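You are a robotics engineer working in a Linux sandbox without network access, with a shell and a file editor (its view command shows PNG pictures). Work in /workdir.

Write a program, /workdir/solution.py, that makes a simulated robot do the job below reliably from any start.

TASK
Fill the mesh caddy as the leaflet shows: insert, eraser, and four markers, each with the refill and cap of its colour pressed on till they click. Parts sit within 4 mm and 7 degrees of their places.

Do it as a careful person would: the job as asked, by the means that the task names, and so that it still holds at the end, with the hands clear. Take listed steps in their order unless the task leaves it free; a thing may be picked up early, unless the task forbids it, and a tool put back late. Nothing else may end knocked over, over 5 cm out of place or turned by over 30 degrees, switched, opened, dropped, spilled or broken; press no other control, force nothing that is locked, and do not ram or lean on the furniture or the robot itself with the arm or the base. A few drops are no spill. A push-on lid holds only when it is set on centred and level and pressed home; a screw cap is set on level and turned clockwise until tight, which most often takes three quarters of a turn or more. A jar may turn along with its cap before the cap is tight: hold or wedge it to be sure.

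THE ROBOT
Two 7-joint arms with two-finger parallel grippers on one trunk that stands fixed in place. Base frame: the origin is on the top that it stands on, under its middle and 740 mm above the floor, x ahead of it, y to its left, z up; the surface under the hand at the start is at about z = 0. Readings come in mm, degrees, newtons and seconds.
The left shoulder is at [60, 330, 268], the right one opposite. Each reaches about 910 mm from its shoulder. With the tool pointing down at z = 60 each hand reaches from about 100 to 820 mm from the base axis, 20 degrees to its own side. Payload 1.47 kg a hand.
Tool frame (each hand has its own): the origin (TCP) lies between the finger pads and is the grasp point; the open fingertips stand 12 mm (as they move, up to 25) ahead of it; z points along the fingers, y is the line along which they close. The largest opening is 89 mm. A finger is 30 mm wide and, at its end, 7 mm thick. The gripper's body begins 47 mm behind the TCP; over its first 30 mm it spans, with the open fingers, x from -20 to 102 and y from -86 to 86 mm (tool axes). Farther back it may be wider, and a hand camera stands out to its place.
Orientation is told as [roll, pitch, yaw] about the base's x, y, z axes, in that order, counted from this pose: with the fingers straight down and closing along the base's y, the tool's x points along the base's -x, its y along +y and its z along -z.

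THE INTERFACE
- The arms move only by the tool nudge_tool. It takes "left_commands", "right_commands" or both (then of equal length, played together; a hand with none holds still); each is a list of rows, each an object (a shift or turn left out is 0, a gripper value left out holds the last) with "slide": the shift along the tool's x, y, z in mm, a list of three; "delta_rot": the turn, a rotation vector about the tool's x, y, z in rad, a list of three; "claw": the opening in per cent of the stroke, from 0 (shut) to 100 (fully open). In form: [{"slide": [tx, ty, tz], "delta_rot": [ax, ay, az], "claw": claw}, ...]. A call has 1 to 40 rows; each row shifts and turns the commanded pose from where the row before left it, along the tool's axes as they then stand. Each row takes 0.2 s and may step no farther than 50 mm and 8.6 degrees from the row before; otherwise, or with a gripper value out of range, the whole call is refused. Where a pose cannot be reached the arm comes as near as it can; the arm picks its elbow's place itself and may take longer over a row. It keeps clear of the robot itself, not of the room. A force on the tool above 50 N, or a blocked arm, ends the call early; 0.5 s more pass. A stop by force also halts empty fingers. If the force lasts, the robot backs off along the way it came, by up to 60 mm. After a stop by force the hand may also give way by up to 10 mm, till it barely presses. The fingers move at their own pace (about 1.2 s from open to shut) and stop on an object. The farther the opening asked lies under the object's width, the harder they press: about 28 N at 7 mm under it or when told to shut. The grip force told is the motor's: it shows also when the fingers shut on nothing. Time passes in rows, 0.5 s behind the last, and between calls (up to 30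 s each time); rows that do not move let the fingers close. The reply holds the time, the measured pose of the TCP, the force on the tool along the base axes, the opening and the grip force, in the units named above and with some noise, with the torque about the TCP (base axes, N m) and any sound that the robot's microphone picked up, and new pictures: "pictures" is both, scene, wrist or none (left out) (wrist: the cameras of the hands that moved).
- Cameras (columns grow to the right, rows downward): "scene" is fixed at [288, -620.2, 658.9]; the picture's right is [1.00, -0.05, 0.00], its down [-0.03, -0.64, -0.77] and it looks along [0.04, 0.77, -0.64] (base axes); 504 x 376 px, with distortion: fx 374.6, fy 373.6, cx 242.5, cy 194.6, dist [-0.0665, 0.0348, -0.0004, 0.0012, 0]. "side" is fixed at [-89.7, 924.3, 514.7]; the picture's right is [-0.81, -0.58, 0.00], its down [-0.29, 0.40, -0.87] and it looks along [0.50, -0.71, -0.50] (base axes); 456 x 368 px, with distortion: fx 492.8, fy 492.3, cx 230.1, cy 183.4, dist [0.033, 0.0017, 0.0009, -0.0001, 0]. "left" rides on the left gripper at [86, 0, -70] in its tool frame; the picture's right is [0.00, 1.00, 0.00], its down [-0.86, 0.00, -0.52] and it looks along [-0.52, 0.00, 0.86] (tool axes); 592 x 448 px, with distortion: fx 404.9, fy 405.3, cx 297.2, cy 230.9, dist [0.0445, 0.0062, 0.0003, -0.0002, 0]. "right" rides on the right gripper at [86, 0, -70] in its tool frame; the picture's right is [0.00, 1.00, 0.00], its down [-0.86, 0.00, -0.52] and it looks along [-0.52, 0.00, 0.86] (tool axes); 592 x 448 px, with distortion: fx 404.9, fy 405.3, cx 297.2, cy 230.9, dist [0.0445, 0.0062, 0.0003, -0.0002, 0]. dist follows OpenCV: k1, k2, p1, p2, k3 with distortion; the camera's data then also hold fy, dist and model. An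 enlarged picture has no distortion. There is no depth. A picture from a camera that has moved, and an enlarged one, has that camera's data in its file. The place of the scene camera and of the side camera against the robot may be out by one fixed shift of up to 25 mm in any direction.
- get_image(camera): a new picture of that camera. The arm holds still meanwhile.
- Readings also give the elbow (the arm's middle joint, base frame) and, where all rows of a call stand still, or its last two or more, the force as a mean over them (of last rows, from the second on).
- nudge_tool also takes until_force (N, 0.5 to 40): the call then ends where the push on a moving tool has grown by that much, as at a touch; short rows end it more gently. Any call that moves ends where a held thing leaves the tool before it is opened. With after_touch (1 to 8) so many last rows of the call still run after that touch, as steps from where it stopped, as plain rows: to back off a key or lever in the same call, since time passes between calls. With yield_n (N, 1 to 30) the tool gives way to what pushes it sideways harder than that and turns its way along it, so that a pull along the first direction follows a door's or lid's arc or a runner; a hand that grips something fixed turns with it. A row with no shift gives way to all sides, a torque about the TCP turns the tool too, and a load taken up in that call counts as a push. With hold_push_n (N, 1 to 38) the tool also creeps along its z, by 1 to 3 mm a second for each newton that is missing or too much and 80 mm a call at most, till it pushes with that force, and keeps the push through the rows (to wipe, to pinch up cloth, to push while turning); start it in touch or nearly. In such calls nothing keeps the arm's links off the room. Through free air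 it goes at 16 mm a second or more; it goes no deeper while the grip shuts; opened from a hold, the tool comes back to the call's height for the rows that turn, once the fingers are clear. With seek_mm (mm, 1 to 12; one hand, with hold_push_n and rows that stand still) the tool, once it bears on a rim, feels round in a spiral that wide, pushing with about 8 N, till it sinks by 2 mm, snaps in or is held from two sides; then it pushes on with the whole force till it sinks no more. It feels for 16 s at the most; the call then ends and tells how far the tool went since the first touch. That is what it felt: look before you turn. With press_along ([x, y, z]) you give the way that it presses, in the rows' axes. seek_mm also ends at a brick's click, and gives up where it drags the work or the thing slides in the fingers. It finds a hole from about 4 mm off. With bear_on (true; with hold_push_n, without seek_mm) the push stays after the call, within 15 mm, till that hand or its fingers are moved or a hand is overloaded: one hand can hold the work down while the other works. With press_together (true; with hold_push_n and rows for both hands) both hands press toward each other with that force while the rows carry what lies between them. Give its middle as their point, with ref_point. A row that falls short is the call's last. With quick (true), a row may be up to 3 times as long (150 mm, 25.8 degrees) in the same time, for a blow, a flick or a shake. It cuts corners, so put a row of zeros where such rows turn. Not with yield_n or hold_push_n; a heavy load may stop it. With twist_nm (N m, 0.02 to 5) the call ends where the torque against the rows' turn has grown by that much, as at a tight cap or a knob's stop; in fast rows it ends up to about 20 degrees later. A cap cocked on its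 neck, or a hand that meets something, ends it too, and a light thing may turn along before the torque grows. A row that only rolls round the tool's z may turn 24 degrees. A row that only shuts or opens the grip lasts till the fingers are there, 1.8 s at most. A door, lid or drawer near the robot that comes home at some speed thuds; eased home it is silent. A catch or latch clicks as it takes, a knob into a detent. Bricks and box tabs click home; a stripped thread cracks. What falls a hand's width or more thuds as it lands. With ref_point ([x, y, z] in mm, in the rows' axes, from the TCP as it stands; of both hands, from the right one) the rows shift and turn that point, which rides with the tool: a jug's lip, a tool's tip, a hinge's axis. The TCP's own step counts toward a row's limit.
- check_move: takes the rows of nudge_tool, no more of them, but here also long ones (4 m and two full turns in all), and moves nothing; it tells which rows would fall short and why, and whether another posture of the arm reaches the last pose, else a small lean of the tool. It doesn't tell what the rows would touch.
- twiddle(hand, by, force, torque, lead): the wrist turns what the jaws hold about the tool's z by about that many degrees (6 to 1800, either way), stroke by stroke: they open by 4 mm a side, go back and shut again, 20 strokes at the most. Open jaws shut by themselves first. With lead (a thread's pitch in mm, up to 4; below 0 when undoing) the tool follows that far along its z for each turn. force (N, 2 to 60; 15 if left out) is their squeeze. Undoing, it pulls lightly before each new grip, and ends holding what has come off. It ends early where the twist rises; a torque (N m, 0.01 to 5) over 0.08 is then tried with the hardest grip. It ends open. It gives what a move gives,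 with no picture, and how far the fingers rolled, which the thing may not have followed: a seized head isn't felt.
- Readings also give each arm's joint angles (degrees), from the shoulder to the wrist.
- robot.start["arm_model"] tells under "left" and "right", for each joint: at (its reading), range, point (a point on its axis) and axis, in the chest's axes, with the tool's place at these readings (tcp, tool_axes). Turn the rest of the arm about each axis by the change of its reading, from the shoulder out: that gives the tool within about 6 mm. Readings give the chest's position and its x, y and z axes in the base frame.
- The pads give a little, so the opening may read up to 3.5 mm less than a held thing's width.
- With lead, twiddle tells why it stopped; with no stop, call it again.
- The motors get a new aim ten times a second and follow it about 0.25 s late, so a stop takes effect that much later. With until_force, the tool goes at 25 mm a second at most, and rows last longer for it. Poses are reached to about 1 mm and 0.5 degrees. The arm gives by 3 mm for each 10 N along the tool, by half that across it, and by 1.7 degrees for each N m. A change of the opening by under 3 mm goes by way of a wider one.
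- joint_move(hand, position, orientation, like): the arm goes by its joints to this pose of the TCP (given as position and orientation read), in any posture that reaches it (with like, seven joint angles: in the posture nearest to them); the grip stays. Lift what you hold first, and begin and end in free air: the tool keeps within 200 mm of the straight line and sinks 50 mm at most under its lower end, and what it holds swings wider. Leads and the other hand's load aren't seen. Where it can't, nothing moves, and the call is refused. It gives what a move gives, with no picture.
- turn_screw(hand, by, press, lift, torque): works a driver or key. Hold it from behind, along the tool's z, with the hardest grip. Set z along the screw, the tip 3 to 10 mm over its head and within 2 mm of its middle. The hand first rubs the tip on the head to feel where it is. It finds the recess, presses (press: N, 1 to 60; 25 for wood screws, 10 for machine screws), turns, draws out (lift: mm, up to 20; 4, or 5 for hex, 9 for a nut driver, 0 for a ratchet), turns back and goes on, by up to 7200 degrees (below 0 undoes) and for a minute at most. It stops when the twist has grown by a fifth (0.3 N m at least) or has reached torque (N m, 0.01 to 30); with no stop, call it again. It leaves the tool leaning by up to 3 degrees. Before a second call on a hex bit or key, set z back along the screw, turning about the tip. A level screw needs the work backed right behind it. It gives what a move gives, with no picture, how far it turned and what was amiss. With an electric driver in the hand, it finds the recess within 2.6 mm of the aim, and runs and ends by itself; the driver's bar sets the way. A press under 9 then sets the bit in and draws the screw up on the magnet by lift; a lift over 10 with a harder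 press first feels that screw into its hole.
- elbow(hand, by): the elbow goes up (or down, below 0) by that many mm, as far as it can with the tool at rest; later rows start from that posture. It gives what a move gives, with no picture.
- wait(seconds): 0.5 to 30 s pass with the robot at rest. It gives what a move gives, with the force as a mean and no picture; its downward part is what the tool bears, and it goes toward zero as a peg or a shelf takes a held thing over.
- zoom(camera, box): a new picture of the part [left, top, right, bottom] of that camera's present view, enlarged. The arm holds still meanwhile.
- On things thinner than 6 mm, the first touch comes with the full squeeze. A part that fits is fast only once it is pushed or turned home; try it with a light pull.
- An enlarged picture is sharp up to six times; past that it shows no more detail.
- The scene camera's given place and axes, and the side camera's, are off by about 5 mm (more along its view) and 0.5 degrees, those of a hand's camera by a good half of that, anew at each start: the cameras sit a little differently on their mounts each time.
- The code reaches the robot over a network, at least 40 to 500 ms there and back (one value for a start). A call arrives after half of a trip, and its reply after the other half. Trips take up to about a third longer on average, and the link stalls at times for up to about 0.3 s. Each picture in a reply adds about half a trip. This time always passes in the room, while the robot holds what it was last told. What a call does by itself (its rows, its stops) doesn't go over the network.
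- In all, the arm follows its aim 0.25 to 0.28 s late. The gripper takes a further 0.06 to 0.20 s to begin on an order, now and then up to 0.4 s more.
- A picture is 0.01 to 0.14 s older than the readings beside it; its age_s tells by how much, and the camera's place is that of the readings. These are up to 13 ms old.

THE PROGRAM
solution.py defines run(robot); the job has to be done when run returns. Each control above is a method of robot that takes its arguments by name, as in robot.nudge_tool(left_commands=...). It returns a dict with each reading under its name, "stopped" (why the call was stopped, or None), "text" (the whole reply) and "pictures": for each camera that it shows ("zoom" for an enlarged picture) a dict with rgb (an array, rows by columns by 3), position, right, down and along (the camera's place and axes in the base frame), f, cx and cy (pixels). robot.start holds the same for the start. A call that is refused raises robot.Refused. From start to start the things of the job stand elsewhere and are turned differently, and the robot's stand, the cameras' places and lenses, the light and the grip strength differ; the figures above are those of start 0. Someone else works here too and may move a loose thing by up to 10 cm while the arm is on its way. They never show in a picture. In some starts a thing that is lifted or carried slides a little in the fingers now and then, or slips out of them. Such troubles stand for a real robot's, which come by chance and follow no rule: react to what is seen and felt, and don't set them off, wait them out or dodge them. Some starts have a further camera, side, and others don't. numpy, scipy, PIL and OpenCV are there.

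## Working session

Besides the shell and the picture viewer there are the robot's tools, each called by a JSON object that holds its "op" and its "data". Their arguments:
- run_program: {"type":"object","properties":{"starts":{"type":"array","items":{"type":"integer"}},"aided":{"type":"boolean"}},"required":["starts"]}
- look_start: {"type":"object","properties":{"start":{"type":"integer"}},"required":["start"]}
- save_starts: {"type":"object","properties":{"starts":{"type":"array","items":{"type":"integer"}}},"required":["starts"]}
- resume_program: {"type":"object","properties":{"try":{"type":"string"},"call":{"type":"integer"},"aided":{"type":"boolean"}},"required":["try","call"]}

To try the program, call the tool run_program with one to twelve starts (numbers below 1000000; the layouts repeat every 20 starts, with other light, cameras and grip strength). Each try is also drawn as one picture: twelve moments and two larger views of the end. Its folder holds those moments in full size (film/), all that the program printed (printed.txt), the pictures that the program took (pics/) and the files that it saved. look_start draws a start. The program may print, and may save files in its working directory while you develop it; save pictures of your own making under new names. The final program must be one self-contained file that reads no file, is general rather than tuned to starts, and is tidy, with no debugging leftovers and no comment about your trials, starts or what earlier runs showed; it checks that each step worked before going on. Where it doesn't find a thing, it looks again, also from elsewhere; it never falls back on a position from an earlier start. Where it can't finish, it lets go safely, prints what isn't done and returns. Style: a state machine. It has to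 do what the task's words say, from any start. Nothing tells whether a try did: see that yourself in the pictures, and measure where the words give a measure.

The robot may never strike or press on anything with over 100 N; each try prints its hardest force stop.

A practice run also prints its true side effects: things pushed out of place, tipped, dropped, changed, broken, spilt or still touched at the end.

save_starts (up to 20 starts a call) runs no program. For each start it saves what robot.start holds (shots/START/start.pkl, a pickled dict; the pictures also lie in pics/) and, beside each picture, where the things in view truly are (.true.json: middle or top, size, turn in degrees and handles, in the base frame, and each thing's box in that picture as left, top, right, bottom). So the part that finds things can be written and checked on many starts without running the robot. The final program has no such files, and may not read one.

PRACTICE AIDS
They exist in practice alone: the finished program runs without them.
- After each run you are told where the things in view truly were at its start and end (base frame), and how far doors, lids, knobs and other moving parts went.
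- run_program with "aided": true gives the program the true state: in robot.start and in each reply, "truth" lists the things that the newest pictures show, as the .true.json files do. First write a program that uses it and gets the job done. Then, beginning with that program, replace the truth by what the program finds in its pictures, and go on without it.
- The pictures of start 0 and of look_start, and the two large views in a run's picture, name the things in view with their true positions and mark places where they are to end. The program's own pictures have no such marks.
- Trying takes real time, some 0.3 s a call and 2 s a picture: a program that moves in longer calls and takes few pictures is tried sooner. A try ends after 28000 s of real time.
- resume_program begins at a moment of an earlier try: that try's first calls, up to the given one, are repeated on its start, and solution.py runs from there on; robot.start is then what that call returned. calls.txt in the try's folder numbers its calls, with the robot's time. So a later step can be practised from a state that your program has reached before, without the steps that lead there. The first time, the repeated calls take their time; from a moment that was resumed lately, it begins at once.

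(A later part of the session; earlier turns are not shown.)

```bash
cd /workdir && cat src/p3_motion.py
```

```text
# ---------------------------------------------------------------------- arms

MAST = [Thing('mast', pose=frame(), pieces=[drum(50, [(0, 0), (55, 0)]), drum(42, [(55, 0), (92, 0)]),
                                            block(200, 56, 92, 116, 6, at=(-20, 0))]),
        Thing('mast', pose=frame([-8, 0, 100]) @ turn(Y, -14), pieces=[drum(22, [(0, 0), (800, 0)])])]
DESK_TOP = Thing('desk', pose=frame(), pieces=[block(3000, 3000, -50, 0)])
# Boxes stand in the back corners; the hand keeps out of them as far as its work allows.
BACK_CORNERS = Thing('corners', pose=frame(), pieces=[block(300, 500, 0, 95, at=(670, y)) for y in (-520, 520)])
SAFE_HEIGHT = 150
# The spheres that stand for the upper arm, the forearm and the wrist.
LINK_RADII = np.array([62, 58, 58, 62, 62] + [50, 46, 44, 44, 44, 44] + [52, 42, 42, 42.])
FOREARM = slice(5, 11)


class Arm:
    """Kinematics of one arm, for many postures at once."""

    def __init__(self, model, chest):
        self.zero, self.limits = np.array(model['at']), np.array(model['range'])
        self.points = apply(chest, np.array(model['point']))
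        self.axes = unit(np.array(model['axis']) @ chest[:3, :3].T)
        self.tool = chest @ from_axes(model['tcp'], *model['tool_axes'])
        self.shoulder = self.points[0]
        self.column = Thing('column', pose=frame(self.shoulder * [1, 1, 0]), pieces=[
            drum(66, [(0, 0), (15, 0)]), drum(48, [(15, 0), (self.shoulder[2], 0)])])
        # At rest the arm points outwards, with the tool down and well above the desk.
        self.rest = np.array([0., -10, 0, 110, 0, 80, 0])
        ahead = self.forward(self.rest[None])[0][0, :3, 3] - self.shoulder
        outward = 90 * np.sign(self.shoulder[1]) - np.degrees(np.arctan2(ahead[1], ahead[0]))
        self.rest[0] = outward * np.sign(self.axes[0, 2])

    def forward(self, postures):
        """The tool's poses, and a point on each joint's axis and its direction."""
        link = np.tile(np.eye(4), (len(postures), 1, 1))
        points, axes = [], []
        for point, axis, angle in zip(self.points, self.axes, np.radians(postures - self.zero).T):
            points.append(link[:, :3, :3] @ point + link[:, :3, 3])
            axes.append(link[:, :3, :3] @ axis)
            joint = np.tile(np.eye(4), (len(postures), 1, 1))
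            joint[:, :3, :3] = Rotation.from_rotvec(np.outer(angle, axis)).as_matrix()
            joint[:, :3, 3] = point - joint[:, :3, :3] @ point
            link = link @ joint
        return link @ self.tool, np.stack(points, 1), np.stack(axes, 1)

    def solve(self, poses, postures, rounds):
        """Postures that reach the poses with the third joint as given, and which of them do."""
        postures, free = postures.copy(), [0, 1, 3, 4, 5, 6]
        for _ in range(rounds):
            tools, points, axes = self.forward(postures)
            spin = poses[:, :3, :3] @ np.swapaxes(tools[:, :3, :3], 1, 2)
            error = np.c_[(poses - tools)[:, :3, 3] / 300, Rotation.from_matrix(spin).as_rotvec()]
            levers = np.cross(axes, tools[:, None, :3, 3] - points) / 300
            rates = np.concatenate([levers, axes], 2)[:, free]
            step = np.linalg.solve(rates @ np.swapaxes(rates, 1, 2) + 1e-3 * np.eye(6),
                                   rates @ error[..., None])[..., 0]
            step /= np.maximum(np.abs(step).max(1, keepdims=True) / 0.5, 1)
            postures[:, free] += np.degrees(step)
        postures[:, ::2] = (postures[:, ::2] + 180) % 360 - 180
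        return postures, np.linalg.norm(error, axis=1) < 3e-3

    def seeds(self, poses):
        """For each pose some elbow-up postures to start the search from."""
        styles = np.array([(0, -10, elbow, 120, *wrist, 0) for elbow in (0, -35, 35)
                           for wrist in ((0, 75), (100, 45), (-100, 45), (140, -45))], float)
        poses = np.repeat(poses, len(styles), 0)
        postures = np.tile(styles, (len(poses) // len(styles), 1))
        wrist = poses[:, :3, 3] - 240 * poses[:, :3, 2] - self.shoulder
        bearing = np.degrees(np.arctan2(wrist[:, 1], wrist[:, 0]))
        postures[:, 0] = bearing * np.sign(self.axes[0, 2]) - postures[:, 2]
        tools, _, axes = self.forward(postures)
        sine = np.sum(np.cross(tools[:, :3, 1], poses[:, :3, 1]) * axes[:, 6], 1)
        postures[:, 6] = np.degrees(np.arctan2(sine, np.sum(tools[:, :3, 1] * poses[:, :3, 1], 1)))
        return postures, len(styles)

    def slack(self, postures):
        return np.minimum(postures - self.limits[:, 0], self.limits[:, 1] - postures).min(-1)

    def links(self, postures):
        """The tool's poses and the centres of the spheres that stand for the links."""
        tools, points, axes = self.forward(postures)
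        shoulder, upper, elbow, wrist, flange = (points[:, i] for i in (0, 2, 3, 4, 6))
        bend = wrist + axes[:, 4] * np.sum((elbow - wrist) * axes[:, 4], 1, keepdims=True)
        centres = [*np.linspace(shoulder, upper, 4), elbow, *np.linspace(bend, wrist, 7),
                   *np.linspace(flange - 105 * tools[:, :3, 2], flange - 15 * tools[:, :3, 2], 3)]
        return tools, np.stack(centres, 1)


def sphere_gap(centres, radii, others, other_radii):
    apart = np.linalg.norm(centres[..., :, None, :] - others[..., None, :, :], axis=-1)
    return (apart - radii[:, None] - other_radii).min((-1, -2))


# A path lists the poses of a tool on its way down: high, near and at the work.
Plan = namedtuple('Plan', 'cost posture path')


def paths_to(works, rise, spheres, slant=0, climb=30):
    """Paths down to the poses (n, 4, 4); the upper leg may slant along the tool."""
    near = works.copy()
    near[:, :3, 3] += rise
    lowest = (apply(near, spheres[:, :3])[..., 2] - spheres[:, 3]).min(-1, keepdims=True)
    high = near.copy()
    high[:, :3, 3] += np.maximum(SAFE_HEIGHT - lowest, climb) * (Z - slant * works[:, :3, 2] * [1, 1, 0])
    return np.stack([high, near, works], 1)


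def swept(paths, gripper, load=None):
    """The centres and radii of the spheres along each path; a load counts down to the near pose."""
    legs = [np.linspace(paths[:, i], paths[:, i + 1], 5, axis=1)[:, 1:] for i in range(paths.shape[1] - 1)]
    poses = np.concatenate([paths[:, :1], *legs], 1)
    sets = [(poses, gripper)] + ([] if load is None else [(poses[:, :5], load)])
    return (np.concatenate([apply(at, spheres[:, :3]).reshape(len(paths), -1, 3) for at, spheres in sets], 1),
            np.concatenate([np.tile(spheres[:, 3], at.shape[1]) for at, spheres in sets]))


def rows_between(start, end, step):
    """Rows for nudge_tool that lead in a straight line from one pose to the other."""
    way = untwist(inverse(start) @ end)
    count = int(np.ceil(max(np.linalg.norm(way[:3]) / step, np.linalg.norm(way[3:]) / 6, 1)))
    return [{'slide': (way[:3] @ turn(way[3:], i / count)[:3, :3] / count).tolist(),
             'delta_rot': np.radians(way[3:] / count).tolist()} for i in range(count)]


class Hand:
    """One arm with its gripper and camera."""

    def __init__(self, desk, side):
        self.desk, self.side = desk, side
        start = desk.readings
        self.arm = Arm(start['arm_model'][side],
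                       from_axes(start['chest position'], *start['chest axes']))
        self.mirror = np.array([1, np.sign(self.arm.shoulder[1]), 1])
        self.trim = np.eye(4)       # from the read pose to the one that the camera reports
        self.mount = np.eye(4)      # from the reported pose of the camera to its true one
        self.calibrated = False
        self.random = np.random.default_rng(0)
        self.refused = np.zeros((0, 7))     # postures that the arm did not get to
        self.aim = self.pose        # where the last order leads
        self.path = []              # the way by which the hand came down
        self.load, self.hold = None, None   # the thing in the fingers, its pose in the tool frame

    def read(self, name):
        return np.array(self.desk.readings[f'{self.side}_{name}'], float)

    @property
    def pose(self):
        rotation = Rotation.from_euler('xyz', self.read('orientation'), degrees=True)
        return frame(self.read('position'), rotation.as_matrix()) @ TOOL_DOWN @ self.trim

    @property
    def opening(self):
        return float(self.read('width'))

    @property
    def posture(self):
        return self.read('joint angles')

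    @property
    def other(self):
        return next(hand for hand in self.desk.hands if hand is not self)

    def spheres(self):
        """The gripper and its load as rows of (x, y, z, radius) in the tool frame."""
        spheres = gripper_spheres(self.opening)
        return np.vstack([self.load.spheres(self.hold), spheres]) if self.load else spheres

    def view(self, enlarged=1):
        """A picture with the arm at rest; it also tells where the tool is better than the readings do."""
        self.desk.call('wait', seconds=0.5)
        half = np.array(self.desk.robot.start['pictures'][self.side]['rgb'].shape[1::-1]) / 2
        box = np.r_[half - half / enlarged, half + half / enlarged].round().astype(int)
        reply = self.desk.robot.zoom(camera=self.side, box=box.tolist())
        view = View(reply['pictures']['zoom'], self)
        self.trim = self.trim @ inverse(self.pose) @ view.tool
        return view

    # Planning

    def robot_gap(self, postures, spheres, other_posture):
        """The least gap between the moving parts of this arm and the rest of the robot."""
        tools, links = self.arm.links(postures)
        hand, radii = apply(tools, spheres[:, :3]), spheres[:, 3]
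        outer = np.concatenate([links[:, FOREARM.start:], hand], 1)
        outer_radii = np.r_[LINK_RADII[FOREARM.start:], radii]
        other_tool, other_links = self.other.arm.links(other_posture[None])
        other_body = self.other.spheres()[-BODY_SPHERES:]
        return np.min([
            clearance([self.arm.column, *MAST], outer, outer_radii),
            clearance([self.other.arm.column], outer, outer_radii + 30),
            sphere_gap(outer[:, 5:], outer_radii[5:], links[:, :3], LINK_RADII[:3] - 8),
            sphere_gap(hand, radii, links[:, FOREARM], LINK_RADII[FOREARM]),
            sphere_gap(np.concatenate([links, hand[:, ::-3]], 1), np.r_[LINK_RADII, radii[::-3]] + 55,
                       np.concatenate([other_links, apply(other_tool, other_body[:, :3])], 1),
                       np.r_[LINK_RADII, other_body[:, 3] + 30])], 0)

    def crowding(self, paths, gripper, load=None, ignore=None, margin=1):
        """For each path a cost for passing close to things; infinite where it touches any."""
        centres, radii = swept(paths, gripper, load)
        middle = paths[..., :3, 3].mean((0, 1))
        span = np.linalg.norm(centres - middle, axis=-1).max() + 70
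        nearby = [thing for thing in (*self.desk.obstacles(ignore), *MAST) if thing.distance(middle) < span]
        gaps = np.array([np.full(len(paths), 40), *(clearance([thing], centres, radii, 40) for thing in nearby)])
        costs = (np.sum(30 / (np.maximum(gaps, 0) + 2) - 30 / 42, 0)
                 + 0.3 * (10 - clearance([BACK_CORNERS], centres, radii, 10)))
        return np.where((gaps.min(0) >= margin) & ((centres[..., 2] - radii).min(1) > 0.5), costs, np.inf)

    def plan(self, paths, costs, gripper, load=None, ignore=None, margin=1):
        """Plans for the paths (n, k, 4, 4) that the arm can follow without touching, cheapest first."""
        costs = costs + self.crowding(paths, gripper, load, ignore, margin)
        order, plans = np.argsort(costs)[:np.isfinite(costs).sum()], []
        while len(order) and len(plans) < 8:
            batch, order = order[:40], order[40:]
            plans += self.postures_for(paths[batch], costs[batch], gripper, self.desk.obstacles(ignore))
        return sorted(plans, key=lambda plan: plan.cost)

    def postures_for(self, paths, costs, gripper, obstacles):
        postures, styles = self.arm.seeds(paths[:, -1])
        rows = np.repeat(np.arange(len(paths)), styles)
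        worst = np.zeros(len(rows))
        # With a load the arm does not pass from one bend of the wrist to the other.
        bend = -1 if self.load and self.posture[5] < 0 else 1
        for stage in reversed(range(paths.shape[1])):
            first = stage == paths.shape[1] - 1
            solved, good = self.arm.solve(paths[rows, stage], postures, 22 if first else 9)
            good &= (self.arm.slack(solved) > 5) & (first | (np.abs(solved - postures).max(1) < 50))
            rows, postures, worst = rows[good], solved[good], worst[good]
            if not len(rows):
                return []
            links = self.arm.links(postures)[1]
            room = np.minimum(clearance(obstacles, links, LINK_RADII),
                              (links[..., 2] - LINK_RADII).min(1))
            gap = self.robot_gap(postures, gripper, self.other.arm.rest)
            strain = (200 / np.maximum(room, 1)
                      + 100 / (np.maximum(gap, 0) + 4) + 0.5 * np.maximum(45 - gap, 0)
                      + 60 / self.arm.slack(postures) + np.abs(postures) @ [0, 0, 0.06, 0, 0.02, 0, 0]
                      + 150 / np.maximum(postures[:, 3] - 20, 1)
                      + np.interp(bend * postures[:, 5], [10, 35], [30, 0]))
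            good = (room > 8) & (gap > 2)
            rows, postures, worst = rows[good], postures[good], np.maximum(worst, strain)[good]
            if not len(rows):
                return []
        refusals = np.sum(np.abs(postures[:, None] - self.refused).max(-1) < 15, 1)
        total = costs[rows] + worst + 0.01 * np.abs(postures - self.posture).sum(1) + 10 * refusals
        best = [min(np.flatnonzero(rows == row), key=total.__getitem__)
                for row in np.unique(rows[refusals < 5])]
        return [Plan(total[i], postures[i], paths[rows[i]]) for i in best]

    def room(self, postures):
        """For each posture the gaps to the things and to the robot, less those wanted in a sweep."""
        (tools, links), spheres = self.arm.links(postures), self.spheres()
        to_things = clearance([*self.desk.obstacles(), DESK_TOP, BACK_CORNERS],
                              np.concatenate([links, apply(tools, spheres[:, :3])], 1),
                              np.r_[LINK_RADII, spheres[:, 3]])
        return np.c_[to_things - 30, self.robot_gap(postures, spheres, self.other.posture) - 12]

    def sweep_is_free(self, start, end, least):
        """Whether the joints can turn evenly from one posture to the other."""
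        postures = np.linspace(start, end, int(np.abs(end - start).max() / 3) + 3)
        track = self.arm.forward(postures)[0][:, :3, 3]
        chord = unit(track[-1] - track[0])
        swing = np.linalg.norm(track - track[0] - np.outer((track - track[0]) @ chord, chord), axis=1)
        return (swing.max() < 170 and track[:, 2].min() > min(track[0, 2], track[-1, 2]) - 35
                and np.all(self.room(postures) >= least))

    def route(self, goal, direct):
        """Postures that lead to the goal by free sweeps, if there are any."""
        start, random = self.posture, self.random
        least = np.minimum(self.room(np.array([start, goal])).min(0) - 2, 0)
        if direct and self.sweep_is_free(start, goal, least):
            return [goal]
        for spread in np.linspace(5, 40, 120):
            stops = np.linspace(start, goal, random.integers(3, 5))
            stops[1:-1] += random.normal(0, spread, 7) * [1, 1, 0.3, 1, 0.5, 1, 0.5]
            if (self.arm.slack(stops[1:-1]).min() > 5 and self.room(stops[1:-1]).min() > 0
                    and all(self.sweep_is_free(*leg, least) for leg in zip(stops, stops[1:]))):
                return list(stops[1:])
        return []

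    # Moving

    def travel(self, plans):
        """Go to the high end of the first of the plans that the robot accepts."""
        self.withdraw()
        for plan, direct in ((plan, direct) for direct in (True, False, False) for plan in plans[:6]):
            route = self.route(plan.posture, direct)
            with suppress(self.desk.robot.Refused):
                for posture in route[:-1]:
                    self.swing(self.arm.forward(posture[None])[0][0], posture)
                if route:
                    self.swing(plan.path[0], plan.posture)
                    if self.can_follow(plan.path):
                        self.path = plan.path
                        return
            self.refused = np.vstack([self.refused, plan.posture])
        raise Trouble(f'the {self.side} arm finds no way to the work')

    def visit(self, poses, costs, margin=1):
        """Go to the best of the poses; to a low one from above."""
        paths = paths_to(poses, 0, self.spheres(), climb=0)[:, :2]
        self.travel(self.plan(paths, costs, self.spheres(), margin=margin))
        if self.path[0][2, 3] > self.path[1][2, 3] + 1:
            self.slide(self.path[1])

    def parked(self):
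        return np.abs(self.posture - self.arm.rest)[:2].max() < 15

    def park(self):
        if not self.parked():
            rests = np.array([np.r_[self.arm.rest[:6], roll] for roll in (self.posture[6] * 0.9, 0)])
            poses = self.arm.forward(rests)[0]
            self.travel([Plan(0, rest, pose[None]) for rest, pose in zip(rests, poses)])

    def swing(self, pose, posture):
        orientation = Rotation.from_matrix((pose @ TOOL_DOWN)[:3, :3]).as_euler('xyz', degrees=True)
        reply = self.desk.call('joint_move', hand=self.side, position=pose[:3, 3].tolist(),
                               orientation=orientation.tolist(), like=posture.tolist())
        self.aim = self.pose if reply['stopped'] else pose
        if reply['stopped']:
            raise Trouble(f'the {self.side} arm was stopped on its way')

    def nudge(self, rows, **options):
        return self.desk.call('nudge_tool', **{f'{self.side}_commands': rows}, **options)

    def can_follow(self, path):
        rows = [row for start, end in zip(path, path[1:]) for row in rows_between(start, end, 20)]
        return len(rows) <= 1 or 'would fall short' not in self.desk.robot.check_move(
            **{f'{self.side}_commands': rows})['text']

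    def slide(self, target, step=25, guard=None, lead=(0, 0, 0)):
        """Move straight to the target; False if a touch of `guard` newtons ended the move.

        `lead` is added to the order to make up for the arm's giving way.
        """
        rows = rows_between(self.aim, frame(lead) @ target, step)
        options = {'until_force': guard} if guard else {}
        for first in range(0, len(rows), 40):
            reply = self.nudge(rows[first:first + 40], **options)
            if 'out of reach' in reply['text'] or (reply['stopped'] and not guard):
                self.aim = self.pose
                raise Trouble(f'a move of the {self.side} hand ended early')
            if reply['stopped']:
                way = unit(target[:3, 3] - self.aim[:3, 3])
                self.aim = frame(way * (way @ (self.pose - target)[:3, 3])) @ target
                return False
        self.aim = target
        return True

    def settle(self, points, tolerance=0.4):
        """Take out the arm's error, as measured at points of the tool frame.

        The arm ignores tiny orders, so each correction goes by way of a short rise.
        """
        up = 2 * self.aim[2, :3]
        for _ in range(6):
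            if np.abs((apply(self.aim, points) - apply(self.pose, points)) * [1, 1, 0.5]).max() < tolerance:
                return
            error = 0.7 * untwist(inverse(self.pose) @ self.aim)
            self.nudge([{'slide': (error[:3] + up).tolist(), 'delta_rot': np.radians(error[3:]).tolist()},
                        {'slide': (-up).tolist()}])

    def open_to(self, opening):
        if abs(opening - self.opening) > 1:
            self.nudge([{'claw': float(np.clip(100 * opening / FULL_OPENING, 0, 100))}])

    def rise(self, height):
        """Go straight up until nothing of the hand and its load is under that height."""
        spheres = self.spheres()
        lift = height - (apply(self.aim, spheres[:, :3])[:, 2] - spheres[:, 3]).min()
        if lift > 2:
            self.slide(frame(lift * Z) @ self.aim)

    def withdraw(self):
        """Go back up the way that the hand came down."""
        path, self.path = self.path, []
        for pose, step in reversed(list(zip(path, (20, 8)))):
            if pose[2, 3] > self.aim[2, 3] + 1:
                self.slide(pose, step)
```

```bash
cd /workdir && cat src/p4_desk.py
```

```text
# ---------------------------------------------------------------------- desk

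# Rounds of camera places with the spots that they look at, for the left hand.
STATIONS = [
    [((330, 440, 440), (330, 440, 0)), ((360, 170, 440), (380, 170, 0)), ((270, 100, 430), (200, 100, 0))],
    [((230, 170, 400), (90, 170, 0)), ((240, 500, 400), (130, 470, 0))],
    [((350, 60, 440), (520, 60, 0)), ((420, 430, 440), (520, 430, 0)), ((330, 560, 440), (330, 660, 0))],
]
# What stands in for the things that have not been found yet.
UNSEEN = Thing('unseen', pose=frame([400, 0, 0]), pieces=[block(600, 1400, 0, 140)])
UNSEEN_LEAFLET = Thing('unseen', pose=frame([700, 0, 0]), pieces=[block(300, 1400, 0, 270)])


def camera_poses(position, spot, pan=0):
    """Tool poses that put the camera there, looking at or beside the spot, for each roll of the picture."""
    first = along(position, unit(np.subtract(spot, position)), X)
    cameras = np.array([first @ turn(Z, roll) @ turn(Y, pan) for roll in range(0, 360, 15)])
    return cameras @ inverse(CAMERA_ON_TOOL)


class Desk:
    """The robot's hands and latest readings, and what is known of the things on the desk."""

    def __init__(self, robot):
        self.robot, self.readings, self.sounds = robot, robot.start, []
        self.hands = [Hand(self, side) for side in ('left', 'right')]
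        self.leaflet, self.rack = Thing('leaflet', 'white'), Thing('rack', 'white')
        self.caddy, self.insert = Thing('caddy', 'black'), Thing('insert', 'black')
        self.eraser = Thing('eraser', 'yellow')
        self.barrels, self.refills, self.caps = (
            [Thing(kind, colour) for colour in COLOURS] for kind in ROUND)
        black, red, blue, green = self.refills
        # In the order of the search: each thing found helps to tell the later ones.
        self.things = [self.leaflet, self.caddy, self.insert, self.eraser, *self.caps, *self.barrels,
                       red, self.rack, green, blue, black]
        self.seats = {}         # what a thing sits in, and its pose there
        self.last_poses = {}    # where lost things were
        self.doubtful = set()   # lying caps whose open end is not known yet
        self.views = []         # the pictures of the latest survey
        self.measured = False   # whether the caddy's pose is known exactly

    def call(self, control, **arguments):
        self.readings = getattr(self.robot, control)(**arguments)
        if self.readings.get('heard'):
            self.sounds.append(str(self.readings['heard']))
        return self.readings

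    # What is known

    def known(self, ignore=None):
        return [thing for thing in self.things if thing.pose is not None and thing is not ignore]

    def unknown(self):
        loads = [hand.load for hand in self.hands]
        return [thing for thing in self.things
                if thing.pose is None and thing not in self.seats and thing not in loads]

    def missing(self):
        return [thing for thing in self.unknown() if thing not in (self.leaflet, self.rack)]

    def obstacles(self, ignore=None):
        return (self.known(ignore) + [UNSEEN] * bool(self.missing())
                + [UNSEEN_LEAFLET] * (self.leaflet.pose is None))

    def scenery(self, thing):
        """What may hide the thing or stand behind it in a picture."""
        return [*self.known(thing), *MAST, *(hand.arm.column for hand in self.hands)]

    def riders(self, thing, pose=np.eye(4)):
        """Copies of all that sits in the thing, posed in its frame."""
        return [copy for rider, (base, seat) in self.seats.items() if base is thing
                for copy in (rider.at(pose @ seat), *self.riders(rider, pose @ seat))]

    def put(self, thing, pose):
        """Note a thing's pose, or None for one that is lost or taken; what sits in it goes along."""
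        if pose is None and thing.pose is not None:
            self.last_poses[thing] = thing.pose
        if pose is not None and thing in self.seats:
            base = self.seats[thing][0]
            self.seats[thing] = base, inverse(base.pose) @ pose
        thing.pose = pose
        self.measured &= thing is not self.caddy
        for rider, (base, seat) in list(self.seats.items()):
            if base is thing:
                self.put(rider, None if pose is None else pose @ seat)

    def seat(self, thing, base, pose):
        self.seats[thing] = base, pose
        self.put(thing, None if base.pose is None else base.pose @ pose)

    def unseat(self, thing):
        self.seats.pop(thing, None)
        self.put(thing, None)

    def free_poses(self, thing):
        """Poses like the thing's own on the most open parts of the desk, if it rests on the desk."""
        if apply(thing.pose, thing.vertices)[:, 2].min() > 2:
            return [thing.pose]
        spots = np.mgrid[240:421:20, -460:461:20, :1].reshape(3, -1).T
        room = clearance(self.scenery(thing), spots[:, None] + 20 * Z, 0, 140)
        poses = np.array([frame(spot) for spot in spots])
        best = distinct(thing, poses, room - 0.05 * np.abs(spots[:, 1]), 3, 100)
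        here = frame(-thing.centre * [1, 1, 0]) @ thing.pose
        yaws = (0,) if thing.kind in ROUND and thing.upright else (0, 45, -45, 90, -90, 135, -135, 180)
        return [poses[i] @ turn(Z, yaw) @ here for i in best for yaw in yaws]

    # Looking

    def absent(self, thing, view, seen=SEEN):
        """Whether the view ought to show the thing, or what sits in it, and does not."""
        expected = False
        for member in (thing, *(self.seats if thing is self.caddy else ())):
            match = confirm(member, view, self.scenery(member), 4 if view.hand.calibrated else 10)[1]
            if match.share > seen and match.support > LOST:
                return False
            expected |= match.share > seen
        return expected

    def review(self, view):
        """Correct the poses of the loose things that the view shows; return those that are gone."""
        gone = []
        for thing in self.known(self.leaflet):
            if thing not in self.seats and unit(view.pose[:3, 3] - thing.centre)[2] > 0.4:
                others = self.scenery(thing)
                trial, match = follow(thing, view, others)
                if match.share <= SEEN or match.support <= LOST:
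                    if self.absent(thing, view):
                        gone.append(thing)
                elif view.hand.calibrated:
                    if match.support > max(view.match(thing, others, 3).support + 0.2, FOUND):
                        self.put(thing, trial.pose)
        for thing in gone:
            self.put(thing, None)
        return gone

    def hints(self, thing):
        standing = [refill for refill in self.refills
                    if refill.pose is not None and refill.upright and refill not in self.seats]
        if thing is self.leaflet:
            return leaflet_poses()
        if thing is self.rack and standing:
            return rack_poses(standing[0])
        if thing.kind == 'refill' and self.rack.pose is not None:
            return slot_poses(self.rack)
        if thing in self.last_poses and thing.kind not in ROUND:
            return poses_around(thing.at(self.last_poses[thing]), 112, 7, 42, 6)
        return ()

    def search(self, views, needed):
        for thing in 2 * self.unknown():
            if thing.pose is None:
                pose, quality = find(thing, views, self.scenery(thing), self.hints(thing), self.riders(thing))
                if quality > (FOUND if thing is self.rack else needed):
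                    self.put(thing, pose)
                    self.doubtful.discard(thing)
                    if thing.kind == 'cap' and not thing.upright:
                        self.doubtful.add(thing)

    def look(self, hand):
        """Look from where the hand is; it is a trouble if something has been moved."""
        view = hand.view()
        gone = self.review(view)
        if gone:
            self.search([view], SURE)
            raise Trouble(f'the {gone[0].name} is not where it was')
        return view

    def survey(self):
        """Look over the desk from above, and from further places as long as something is missing."""
        self.views = []
        for stations, needed in zip(STATIONS, (FOUND + 0.12, FOUND + 0.06, FOUND)):
            for hand in sorted((hand for hand in self.hands if not hand.load), key=Hand.parked):
                hand.other.park()
                hand.open_to(FULL_OPENING)
                for position, spot in np.array(stations) * hand.mirror:
                    poses = camera_poses(position, spot)
                    with suppress(Trouble):
                        hand.visit(poses, 8 * np.abs(poses[:, 0, 1]))
                        self.views.append(hand.view())
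                        self.review(self.views[-1])
            self.search(self.views, needed)
            if not self.unknown():
                return
        if self.missing():
            raise Trouble(f'the {self.missing()[0].name} is nowhere to be seen')

    def circle(self, hand, spot, sights, slopes, enlarged=1):
        """Views of a spot from differing sides; `sights` lists their distances and pans."""
        hand.other.park()
        hand.open_to(FULL_OPENING)
        views, rays = [], [Z] + [Z + slope * heading(yaw) for slope in slopes for yaw in range(0, 360, 45)]
        for distance, pan in sights:
            poses = np.vstack([camera_poses(spot + distance * unit(ray), spot, pan) for ray in rays])
            taken = np.array([view.tool for view in views]).reshape(-1, 1, 4, 4)
            alike = (np.sum(taken[..., :3, :3] * poses[:, :3, :3], (-1, -2)) + 1) / 4
            hand.visit(poses, 25 * np.sum(alike ** 4, 0) + 10 * (1 + poses[:, 2, 2]), margin=35)
            views.append(self.look(hand) if hand.calibrated and enlarged == 1 else hand.view(enlarged))
        hand.withdraw()
        return views

    def calibrate(self, hand):
        """Find how the camera sits on the hand, from near and far views of the insert's holes."""
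        views = self.circle(hand, self.insert.point(0, 0, INSERT_HEIGHT),
                            [(290, 19), (185, -10), (185, 10), (290, -19), (185, 0), (185, 0)], (0.35, 0.7))
        trial, others = self.insert.at(self.insert.pose), self.scenery(self.insert)
        fit([trial], views, others, [16, 10, 6, 4, 3, 3, 3], hand=hand)
        if min(view.match(trial, others, 2.5).support for view in views) < FOUND:
            hand.mount = np.eye(4)
            self.put(self.caddy if self.insert in self.seats else self.insert, None)
            raise Trouble(f'the views of the {hand.side} camera do not agree')
        hand.calibrated = True
        for view in self.views:
            if view.hand is hand:
                self.review(view)
        if self.caddy.pose is not None:
            self.put(self.insert, trial.pose)

    def measure_caddy(self, hand):
        """Find exactly where the caddy is; a big load will hide it from the camera."""
        views = self.circle(hand, self.caddy.centre, 3 * [(280, 0)], (0.25,))
        if self.refine(self.caddy, views, NEARLY_STILL, AROUND) < FOUND:
            self.put(self.caddy, None)
            raise Trouble('the caddy is not where it was')
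        for rider in list(self.seats):
            self.refine(rider, views, SEATED)
        self.measured = True

    def examine(self, hand, cap):
        """Tell the closed end of a lying cap from the open one by its bevel."""
        views = self.circle(hand, cap.centre, 3 * [(200, 0)], (0.25, 0.5), enlarged=3)
        others, ways = self.scenery(cap), [cap.pose, cap.pose @ frame(CAP_HEIGHT * Z) @ turn(X, 180)]
        trials = [[cap.at(pose) for _ in views] for pose in ways]
        for copies in trials:
            for trial, view in zip(copies, views):
                fit([trial], [view], others, view.reaches(trial, 5), LYING_STILL)
        supports = [np.mean([view.match(trial, others, 1.2).support for trial, view in zip(copies, views)])
                    for copies in trials]
        if max(supports) < LOST:
            self.put(cap, None)
            raise Trouble(f'the {cap.name} is not where it was')
        self.put(cap, ways[np.argmax(supports)])
        self.doubtful.remove(cap)

    def refine(self, thing, views, spread, offsets=()):
        """Fit a thing closely to the views, also from offset poses; return how well they bear it out."""
        others, tries = self.scenery(thing), []
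        for offset in (np.eye(4), *offsets):
            trial = thing.at(thing.pose @ offset)
            fit([trial], views, others, views[-1].reaches(trial, 1.5 * spread[0]), spread)
            supports, shares = np.transpose([view.match(trial, others) for view in views])
            handicap = 0.004 * min(np.linalg.norm(offset[:3, 3]), 10)
            tries.append((supports @ shares / max(shares.sum(), 0.25) - handicap, trial.pose))
        quality, pose = max(tries, key=lambda result: result[0])
        if quality > FOUND:
            self.put(thing, pose)
        return quality

    def refine_hold(self, view):
        """See how the load sits in the fingers now: it may have slid or swung."""
        load, held, others = view.load, view.load.pose, self.scenery(None)
        pivot = view.tool @ frame((fingertip(view.hand.opening) - 10) * Z)

        def fitted(pose, spread):
            load.pose = pose
            fit([load], [view], others, view.reaches(load, 4), spread, pivot)
            return view.match(load, others, 3).support, load.pose

        def change(pose):
            return np.linalg.norm(apply(pose - held, load.vertices), axis=1).max()

        support, pose = fitted(held, GRIPPED)
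        if support < FOUND or change(pose) > 2:
            slides = np.mgrid[-15:16:3, :1, -9:22:3, :1, -40:41:4, :1].reshape(6, -1).T
            poses = pivot @ np.array([twist(slide) for slide in slides]) @ inverse(pivot) @ held
            starts = [held, *poses[distinct(load, poses, likeness(view, load, poses), 6, 4)]]
            tries = [(support, pose), *(fitted(start, SLIDING) for start in starts)]
            support, pose = max(tries, key=lambda result: result[0] - 0.01 * change(result[1]))
        load.pose = pose if support > LOST else held
        view.hand.hold = inverse(view.tool) @ load.pose
```

```bash
cd /workdir && head -c 29000 src/p5_job.py
```

```text
# ----------------------------------------------------------------------- job

# width: between the pads. upright, lying: where along the part the pads take it, as a
# height and its growth with the tool's lean. entry: how far over its seat it first meets
# what takes it. inside: how far over its seat it is surely in. drops: how far over its
# seat it may be let go to keep the fingers clear. play: the step of a search for the hole.
Handling = namedtuple('Handling', 'width upright lying entry inside drops play')
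HANDLING = {
    'insert': Handling(46, (38, 15), None, 40, 28, (2, 4, 6, 10), 0.8),
    'barrel': Handling(20.5, (62, 11), (54, 30), 52, 38, (0, 4, 10, 20), 2),
    'refill': Handling(16.4, (67.7, 5), (76, 0), 66, 54, (0, 10, 25), 1.3),
    'cap': Handling(22.2, (25, 0), (12, 21), 38, 12, (0,), 1.5),
    'eraser': Handling(50, (18, 10), None, 20, 16, (), 1.5),
}
CLICKING = ('refill', 'cap')
FINGER_ROOM, COLUMN_ROOM, LIFT, HOVER = 10, 40, 45, 6
HARDEST_PUSH = 20
TOLERANCE = np.array([4, 4, 3, 5, 5, 5])
MOST_SETBACKS = 8
# Where to try next after meeting a rim, in steps of the play along the tool's x and y.
SEARCH = [(0, 0), (0, 0), (1, 0), (-1, 0), (0, 1), (0, -1), (2, 0), (-2, 0), (1, 1), (-1, -1), (1, -1), (-1, 1)]

Step = namedtuple('Step', 'part base seat')


def spins(part):
    """The turns about its axis that leave a part looking the same."""
    return np.array([turn(Z, angle) for angle in range(0, 360, 15 if part.kind in ROUND else 180)])


def gripper_around(part):
    """The spheres of the gripper, both shut on the part and opened from it."""
    width = HANDLING[part.kind].width
    return np.vstack([gripper_spheres(width)[:-BODY_SPHERES], gripper_spheres(width + FINGER_ROOM)])


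def grasps(part):
    """The ways to take a part, cheapest first: a cost, the tool's pose on it, and its spins.

    The tool leans in the plane of the pads; a lean below 0 brings the camera lower.
    """
    handling = HANDLING[part.kind]
    tool = TOOL_DOWN @ frame(-fingertip(handling.width) * Z)
    if part.upright:
        for cost, lean in ((0, 0), (2, -15), (4, 15), (5, -30), (9, 30), (10, -45), (16, 45), (18, -60)):
            height = np.dot(handling.upright, [1, abs(np.sin(np.radians(lean)))])
            yield cost, frame(height * Z) @ turn(Y, lean) @ tool, spins(part)
    elif handling.lying:
        for cost, lean in ((0, -40), (1, -50), (2, -30), (3, -60), (6, -75), (10, -90), (16, 90), (16, 75)):
            side = np.sign(lean)
            corner = [-side * (handling.width / 2 - 1.5), 0,
                      np.dot(handling.lying, [1, abs(np.sin(np.radians(lean)))])]
            spin = inverse(part.pose) @ along(part.pose[:3, 3], part.axis, side * Z)
            yield cost, frame(corner) @ turn(Y, lean) @ tool @ frame(-side * PAD_HALF_WIDTH * X), spin[None]


def landings(step):
    """The poses, in the frame of its base, in which a part may be let go, with their costs."""
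    if step.part.kind != 'eraser':
        return [(3 * drop, frame(drop * Z) @ step.seat) for drop in HANDLING[step.part.kind].drops]
    # The gripper has to lean away from the markers: the outer edge is set down first.
    edge = frame(-step.part.size[1] / 2 * Y)
    return [(roll - 16, step.seat @ frame(Y) @ edge @ turn(X, roll) @ inverse(edge))
            for roll in (16, 19, 22, 26)]


class Job:
    """The state machine: each state is a method that returns the next state.

    begin -> survey -> choose, and from there for each part
        approach -> grip -> lift -> carry -> align -> lower
        -> press -> centre (refills and caps) -> release -> inspect -> choose
    until choose leads to finish. It turns to calibrate, measure or examine when
    something has to be known first. Any trouble leads to recover, and too many
    in a row lead to give_up.
    """

    def __init__(self, robot):
        desk = self.desk = Desk(robot)
        self.stages = [
            [Step(desk.insert, desk.caddy, frame([0, COMPARTMENT_Y, CADDY_FLOOR]))],
            [Step(barrel, desk.insert, frame(x * X)) for barrel, x in zip(desk.barrels, HOLES)],
            [Step(refill, barrel, frame((BARREL_LENGTH - REFILL_COLLAR) * Z))
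             for refill, barrel in zip(desk.refills, desk.barrels)],
            [Step(cap, barrel, frame(BARREL_SHOULDER * Z)) for cap, barrel in zip(desk.caps, desk.barrels)],
            [Step(desk.eraser, desk.caddy, frame([0, TRAY_Y, CADDY_FLOOR]))],
        ]
        self.steps = {step.part: step for stage in self.stages for step in stage}
        self.done = set()
        self.setbacks = 0       # since the last step was done
        self.step = self.hand = self.plans = None
        self.planned = None     # the part's pose for which the plans were made
        self.grasp = None       # the tool's pose in the frame of the part to be taken
        self.aside = None       # where the part is to be laid for a better grasp, if it has to be
        self.landing = None     # the part's pose in the frame of its base when it is let go
        self.misses = 0         # how often the part has met a rim
        self.unchecked = False  # whether the part has left the fingers and not been seen since

    def run(self):
        state = self.begin
        while state:
            try:
                state = state()
            except (Trouble, self.desk.robot.Refused) as trouble:
                print(f'Setback: {trouble}.')
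                self.setbacks += 1
                state = self.recover if self.setbacks <= MOST_SETBACKS else self.give_up

    # Plans

    def plan_taking(self, hand, part, grasp, turns):
        gripper, load = gripper_around(part), part.spheres(inverse(grasp))
        works = part.pose @ turns @ grasp
        paths = [paths_to(works, LIFT * Z, np.vstack([gripper, load]), slant) for slant in (0, 1.2)]
        return hand.plan(np.vstack(paths), np.repeat([0., 3], len(works)), gripper,
                         None if self.needs_pressing(part) else load, part)

    def paths_to_seat(self, step, hold, poses):
        """The tool's paths for poses of the part in the frame of its base."""
        rise = HANDLING[step.part.kind].entry + HOVER - (poses[:, 2, 3] - step.seat[2, 3]).clip(0, 25)
        works = step.base.pose @ poses @ inverse(hold)
        return paths_to(works, np.outer(rise, step.base.axis), step.part.spheres(hold))

    def plan_seating(self, hand, step, hold):
        costs, poses = zip(*landings(step))
        turns = spins(step.part)
        paths = self.paths_to_seat(step, hold, np.vstack([pose @ turns for pose in poses]))
        return hand.plan(paths, np.repeat(costs, len(turns)), gripper_around(step.part),
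                         step.part.spheres(hold), step.part)

    def plan_putting(self, hand, part, hold, pose):
        turns, drops = spins(part), np.array([0, 4, 10])
        works = np.vstack([frame(drop * Z) @ pose @ turns @ inverse(hold) for drop in drops])
        gripper, load = gripper_around(part), part.spheres(hold)
        return hand.plan(paths_to(works, LIFT * Z, np.vstack([gripper, load])),
                         np.repeat(5. * drops, len(turns)), gripper, load, part)

    def best_way(self, step, aside=None):
        """The hand and the plans for taking the part so that it can be seated or laid aside, or None."""
        best, least = None, np.inf
        for hand in sorted(self.desk.hands, key=lambda hand: -step.part.centre[1] * hand.mirror[1]):
            for cost, grasp, turns in grasps(step.part):
                cost += 0.02 * np.linalg.norm(step.part.centre - hand.arm.shoulder)
                taking = cost + 20 < least and self.plan_taking(hand, step.part, grasp, turns)
                if taking and cost + taking[0].cost + 10 < least:
                    if self.needs_pressing(step.part):
                        onward = taking
                    elif aside is None:
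                        onward = self.plan_seating(hand, step, inverse(grasp))
                    else:
                        onward = self.plan_putting(hand, step.part, inverse(grasp), aside)
                    if onward and cost + taking[0].cost + onward[0].cost < least:
                        best, least = (hand, taking, aside), cost + taking[0].cost + onward[0].cost
        return best

    def way_round(self, step):
        """A way to lay the part aside where it can then be taken and seated, or None.

        A lying cap is stood up; if there is no room for that, it is first laid where there is.
        """
        part, pose = step.part, step.part.pose
        stands = self.desk.free_poses(part.at(frame())) if part.kind == 'cap' and not part.upright else []
        for aside in stands + self.desk.free_poses(part):
            part.pose = aside
            onward = self.best_way(step) or any(self.best_way(step, stand) for stand in stands[:1])
            part.pose = pose
            way = onward and self.best_way(step, aside)
            if way:
                return way
        return None

    def place(self, thing):
        """Where a thing belongs, going by the caddy's pose alone."""
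        step = self.steps.get(thing)
        return self.place(step.base) @ step.seat if step else thing.pose

    def open_steps(self):
        """What is left of the first unfinished stage, the seats that are hardest to reach first."""
        for stage in self.stages:
            steps = [step for step in stage if step.part not in self.done]
            if steps:
                side = sum(step.part.centre[1] for step in steps)
                shoulder = self.desk.hands[int(side < 0)].arm.shoulder
                return sorted(steps, key=lambda step: -np.linalg.norm(self.place(step.part)[:3, 3] - shoulder))
        return []

    # Checks

    def holds_part(self):
        return abs(self.hand.opening - HANDLING[self.step.part.kind].width) < 4.5

    def check_grip(self):
        if not self.holds_part():
            raise Trouble(f'the {self.step.part.name} is not in the fingers')

    def needs_pressing(self, part):
        """Whether a marker's part stands in its seat already, though not home."""
        return part in self.desk.seats and part.kind in ROUND

    def clicked(self):
        return any(word in sound for sound in self.desk.sounds for word in ('snap', 'click'))

    def height_over_seat(self):
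        seat = self.step.base.pose @ self.step.seat
        return (self.hand.pose @ self.hand.hold - seat)[:3, 3] @ self.step.base.axis

    def come_down(self, pose):
        if not self.hand.slide(pose, 5, guard=5):
            raise Trouble(f'the {self.hand.side} hand met something on its way down')

    def assume_seated(self):
        """A part that has left the fingers is first looked for in its seat."""
        self.hand.load, self.unchecked = None, True
        self.desk.seat(*self.step)

    def let_go(self):
        """Lower the part until it touches something, and leave it there."""
        hand = self.hand
        high = hand.aim
        with suppress(Trouble):
            hand.slide(frame(-high[2, 3] * Z) @ high, 5, guard=3)
        hand.open_to(hand.opening + FINGER_ROOM)
        hand.load = None
        hand.slide(high)

    # States

    def begin(self):
        for hand in self.desk.hands:
            hand.rise(290)
        return self.survey

    def survey(self):
        self.desk.survey()
        return self.resume()

    def choose(self):
        """Pick the next part, the hand for it and the way to take it."""
        if self.desk.missing():
            return self.survey
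        if self.unchecked:
            return self.revisit
        steps = self.open_steps()
        if not steps:
            return self.finish
        for self.step in steps:
            if self.step.part in self.desk.doubtful:
                return self.examine
        for planner, self.step in product((self.best_way, self.way_round), steps):
            way = planner(self.step)
            if way:
                (self.hand, self.plans, self.aside), self.planned = way, self.step.part.pose
                if self.uncalibrated():
                    return self.calibrate
                located = self.desk.measured and self.step.base is not self.desk.caddy
                return self.approach if located else self.measure
        raise Trouble(f'there is no way to take and seat the {steps[0].part.name}')

    def uncalibrated(self):
        """The hands whose cameras have to be calibrated now, while the insert's holes are free."""
        return [hand for hand in self.desk.hands
                if not hand.calibrated and (hand is self.hand or self.desk.insert in self.done)]

    def calibrate(self):
        for hand in self.uncalibrated():
            self.desk.calibrate(hand)
        return self.choose

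    def examine(self):
        cap = self.step.part
        self.hand = max(self.desk.hands, key=lambda hand: cap.centre[1] * hand.mirror[1])
        self.desk.examine(self.hand, cap)
        return self.choose

    def measure(self):
        self.desk.measure_caddy(self.hand)
        return self.approach

    def approach(self):
        """Come down to just over the part and see exactly where it is."""
        hand, part = self.hand, self.step.part
        hand.other.park()
        hand.travel(self.plans)
        hand.open_to(HANDLING[part.kind].width + FINGER_ROOM)
        planned, path = self.planned, hand.path
        views = [self.desk.look(hand)]
        self.come_down((part.pose @ inverse(planned) @ path)[1])
        views.append(self.desk.look(hand))
        # Seen in part, the insert may have been taken for one hole further on.
        offsets = [frame(side * HOLE_PITCH * X) for side in (-1, 1)] if part.kind == 'insert' else AROUND
        if self.desk.refine(part, views, NEARLY_STILL, offsets) < FOUND:
            self.desk.unseat(part)
            raise Trouble(f'the {part.name} is not where it was')
        self.grasp = inverse(planned) @ path[-1]
        hand.path = part.pose @ inverse(planned) @ path
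        if np.isinf(hand.crowding(hand.path[None], gripper_around(part), ignore=part, margin=0)[0]):
            raise Trouble(f'there is too little room around the {part.name}')
        return self.grip

    def grip(self):
        hand, part = self.hand, self.step.part
        work = hand.path[-1]
        self.come_down(work + 0.2 * (hand.path[1] - work))
        hand.settle(fingertip(hand.opening) * Z[None])
        if not hand.slide(work, 2, guard=4) and hand.pose[2, 3] - work[2, 3] > 3:
            raise Trouble(f'the fingers met something at the {part.name}')
        hand.open_to(0)
        self.check_grip()
        # The pads centre and align the part; only the error in their plane remains.
        error = untwist(inverse(hand.pose) @ work) * [1, 0, 1, 0, 1, 0]
        hand.load, hand.hold = part, twist(error) @ inverse(self.grasp)
        in_seat = self.needs_pressing(part)
        self.desk.unseat(part)
        self.misses = 0
        self.desk.sounds.clear()
        return self.press if in_seat else self.lift

    def lift(self):
        """Raise the part; one that lies at the foot of the arm is first drawn away from it."""
        hand, column = self.hand, self.hand.arm.column
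        part = hand.load.at(hand.aim @ hand.hold)
        spheres = part.spheres(frame(30 * Z) @ part.pose)
        lack = COLUMN_ROOM - clearance([column], spheres[:, :3], spheres[:, 3])
        if lack > 0:
            shift = frame(lack * unit((part.centre - column.centre) * [1, 1, 0]))
            hand.slide(frame(2 * Z) @ shift @ hand.aim, 4)
            hand.path = shift @ hand.path
        hand.withdraw()
        self.check_grip()
        return self.carry if self.aside is None else self.put_down

    def carry(self):
        hand, step = self.hand, self.step
        hand.other.park()
        hand.travel(self.plan_seating(hand, step, hand.hold))
        self.check_grip()
        self.landing = inverse(step.base.pose) @ hand.path[-1] @ hand.hold
        self.sight()
        self.come_down(hand.path[1] + 0.5 * (hand.path[0] - hand.path[1]))
        self.sight()
        self.come_down(hand.path[1])
        return self.align

    def sight(self):
        """See how the part sits in the fingers and where its base is, and lay the path anew."""
        hand, step = self.hand, self.step
        view = self.desk.look(hand)
        self.check_grip()
        self.desk.refine_hold(view)
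        if self.desk.absent(self.desk.caddy, view, seen=0.2):
            self.desk.put(self.desk.caddy, None)
            raise Trouble('the caddy is not where it was')
        if step.base is not self.desk.caddy:
            self.desk.refine(step.base, [view], SEATED, AROUND)
        paths = self.paths_to_seat(step, hand.hold, self.landing[None])
        if np.isinf(hand.crowding(paths, gripper_around(step.part), margin=-1)[0]):
            raise Trouble(f'there is too little room to seat the {step.part.name} as it is held')
        hand.path = paths[0]

    def align(self):
        """Bring the part exactly over its seat."""
        hand, part = self.hand, self.step.part
        self.sight()
        sideways = unit(hand.aim[:3, 1] * [1, 1, 0])
        offset = np.dot(SEARCH[self.misses], [np.cross(sideways, Z), sideways])
        hand.path = frame(HANDLING[part.kind].play * offset) @ hand.path
        hand.slide(hand.path[1], 5)
        ends = np.outer([-1, 1], [0 if part.kind in ROUND else part.size[0] / 2, 0, 0])
        hand.settle(apply(hand.hold, ends))
        return self.lower

    def lower(self):
        """Feel the part into its seat."""
        hand, part = self.hand, self.step.part
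        handling, (_, near, work) = HANDLING[part.kind], hand.path
        way = work - near
        inside = near + way * min((handling.entry + HOVER - handling.inside) / np.linalg.norm(way), 1)
        if hand.slide(inside, 1, guard=3):
            hand.slide(work, 2 if part.kind in ROUND else 1, guard=3)
        self.check_grip()
        if hand.aim[2, 3] > inside[2, 3] + 2:
            hand.slide(near, 5)
            self.misses += 1
            if self.misses == len(SEARCH):
                self.misses, self.desk.measured = 0, False
                raise Trouble(f'the {part.name} does not go into the {self.step.base.name}')
            return self.align
        reaches_seat = self.landing[2, 3] < self.step.seat[2, 3] + 1
        return self.press if part.kind in CLICKING and reaches_seat else self.release

    def press(self):
        """Push the part down by small steps, and straight, until it clicks."""
        hand, down = self.hand, -self.step.base.axis
        for _ in range(25):
            if self.clicked() or -hand.read('ft_force') @ down > HARDEST_PUSH or self.height_over_seat() < -5:
                break
            drift = (hand.aim - hand.pose)[:3, 3]
            hand.slide(frame(down) @ hand.aim, lead=0.7 * (drift - down * (drift @ down)))
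        hand.slide(frame(down * (down @ (hand.pose - hand.aim)[:3, 3])) @ hand.aim, 2)
        return self.centre if self.clicked() and self.desk.measured else self.release

    def centre(self):
        """Carry the marker back to the middle of its place: pressing shifts it in its hole."""
        hand, step = self.hand, self.step
        error = (self.place(step.part) - hand.aim @ hand.hold)[:3, 3] * [1, 1, 0]
        hand.slide(frame(np.clip(error, -3, 3) + Z) @ hand.aim, 2)
        hand.settle(hand.hold[None, :3, 3], 0.6)
        self.desk.put(step.base, self.place(step.base))
        return self.release

    def release(self):
        hand, step = self.hand, self.step
        hand.open_to(HANDLING[step.part.kind].width + FINGER_ROOM)
        self.assume_seated()
        hand.slide(frame(LIFT * step.base.axis) @ hand.aim, 5)
        return self.inspect

    def inspect(self):
        view = self.desk.look(self.hand)
        self.hand.withdraw()
        return self.judge([view])

    def revisit(self):
        return self.judge(self.desk.circle(self.hand, self.step.part.centre, 2 * [(240, 0)], (0.6,)))

    def judge(self, views):
        """See whether the part sits as it should."""
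        step, part = self.step, self.step.part
        self.unchecked = False
        caught = [frame(5 * Z), frame(10 * Z), inverse(step.seat) @ landings(step)[0][1]]
        if self.desk.refine(part, views, JUST_SEATED, caught) < FOUND and not self.clicked():
            self.desk.unseat(part)
            raise Trouble(f'the {part.name} is not in the {step.base.name}')
        error = untwist(inverse(step.seat) @ self.desk.seats[part][1])
        if not (self.clicked() if part.kind in CLICKING else np.all(np.abs(error) < TOLERANCE)):
            raise Trouble(f'the {part.name} is not home in the {step.base.name}')
        self.desk.seat(part, step.base, step.seat)
        self.done.add(part)
        self.setbacks = 0
        return self.choose

    def recover(self):
        """Get clear of the work and find out what the setback has left behind."""
        hand = self.hand
        if hand:
            if hand.load and not self.holds_part():
                self.assume_seated()
            if not hand.load and len(hand.path):
                hand.open_to(HANDLING[self.step.part.kind].width + FINGER_ROOM)
            hand.withdraw()
        return self.survey if self.desk.missing() else self.resume()

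    def resume(self):
        """After a setback a part is tried again as it is held, unless it hides a caddy to be measured."""
        if not (self.hand and self.hand.load):
            return self.choose
        located = self.desk.measured or self.step.base is not self.desk.caddy
        return self.carry if located and self.aside is None and self.setbacks % 3 else self.put_down

    def put_down(self):
        """Lay the part aside as it lay before, so that it can be taken anew."""
        hand, part = self.hand, self.step.part
        spots = self.desk.free_poses(part.at(self.desk.last_poses[part]))
        hand.other.park()
        for spot in spots if self.aside is None else [self.aside, *spots]:
            plans = self.plan_putting(hand, part, hand.hold, spot)
            if plans:
                break
        hand.travel(plans)
        self.come_down(hand.path[1])
        hand.settle(hand.hold[None, :3, 3])
        hand.slide(hand.path[2], 2, guard=3)
        hand.open_to(HANDLING[part.kind].width + FINGER_ROOM)
        hand.load = None
        self.desk.put(part, spot)
        hand.withdraw()
        return self.choose

    def finish(self):
        for hand in self.desk.hands:
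            hand.park()
        print('The caddy is filled.')

    def give_up(self):
        """Let go of any part as gently as can be, and get the hands clear."""
        self.desk.things = [thing for thing in self.desk.things if thing not in self.desk.missing()]
        for action in (self.put_down, self.let_go):
            if self.hand and self.hand.load:
                with suppress(Trouble, self.desk.robot.Refused):
                    action()
        for hand in self.desk.hands:
            with suppress(Trouble, self.desk.robot.Refused):
                hand.park()
        print(f'Not done: {", ".join(part.name for part in self.steps if part not in self.done)}.')


def run(robot):
    Job(robot).run()
```

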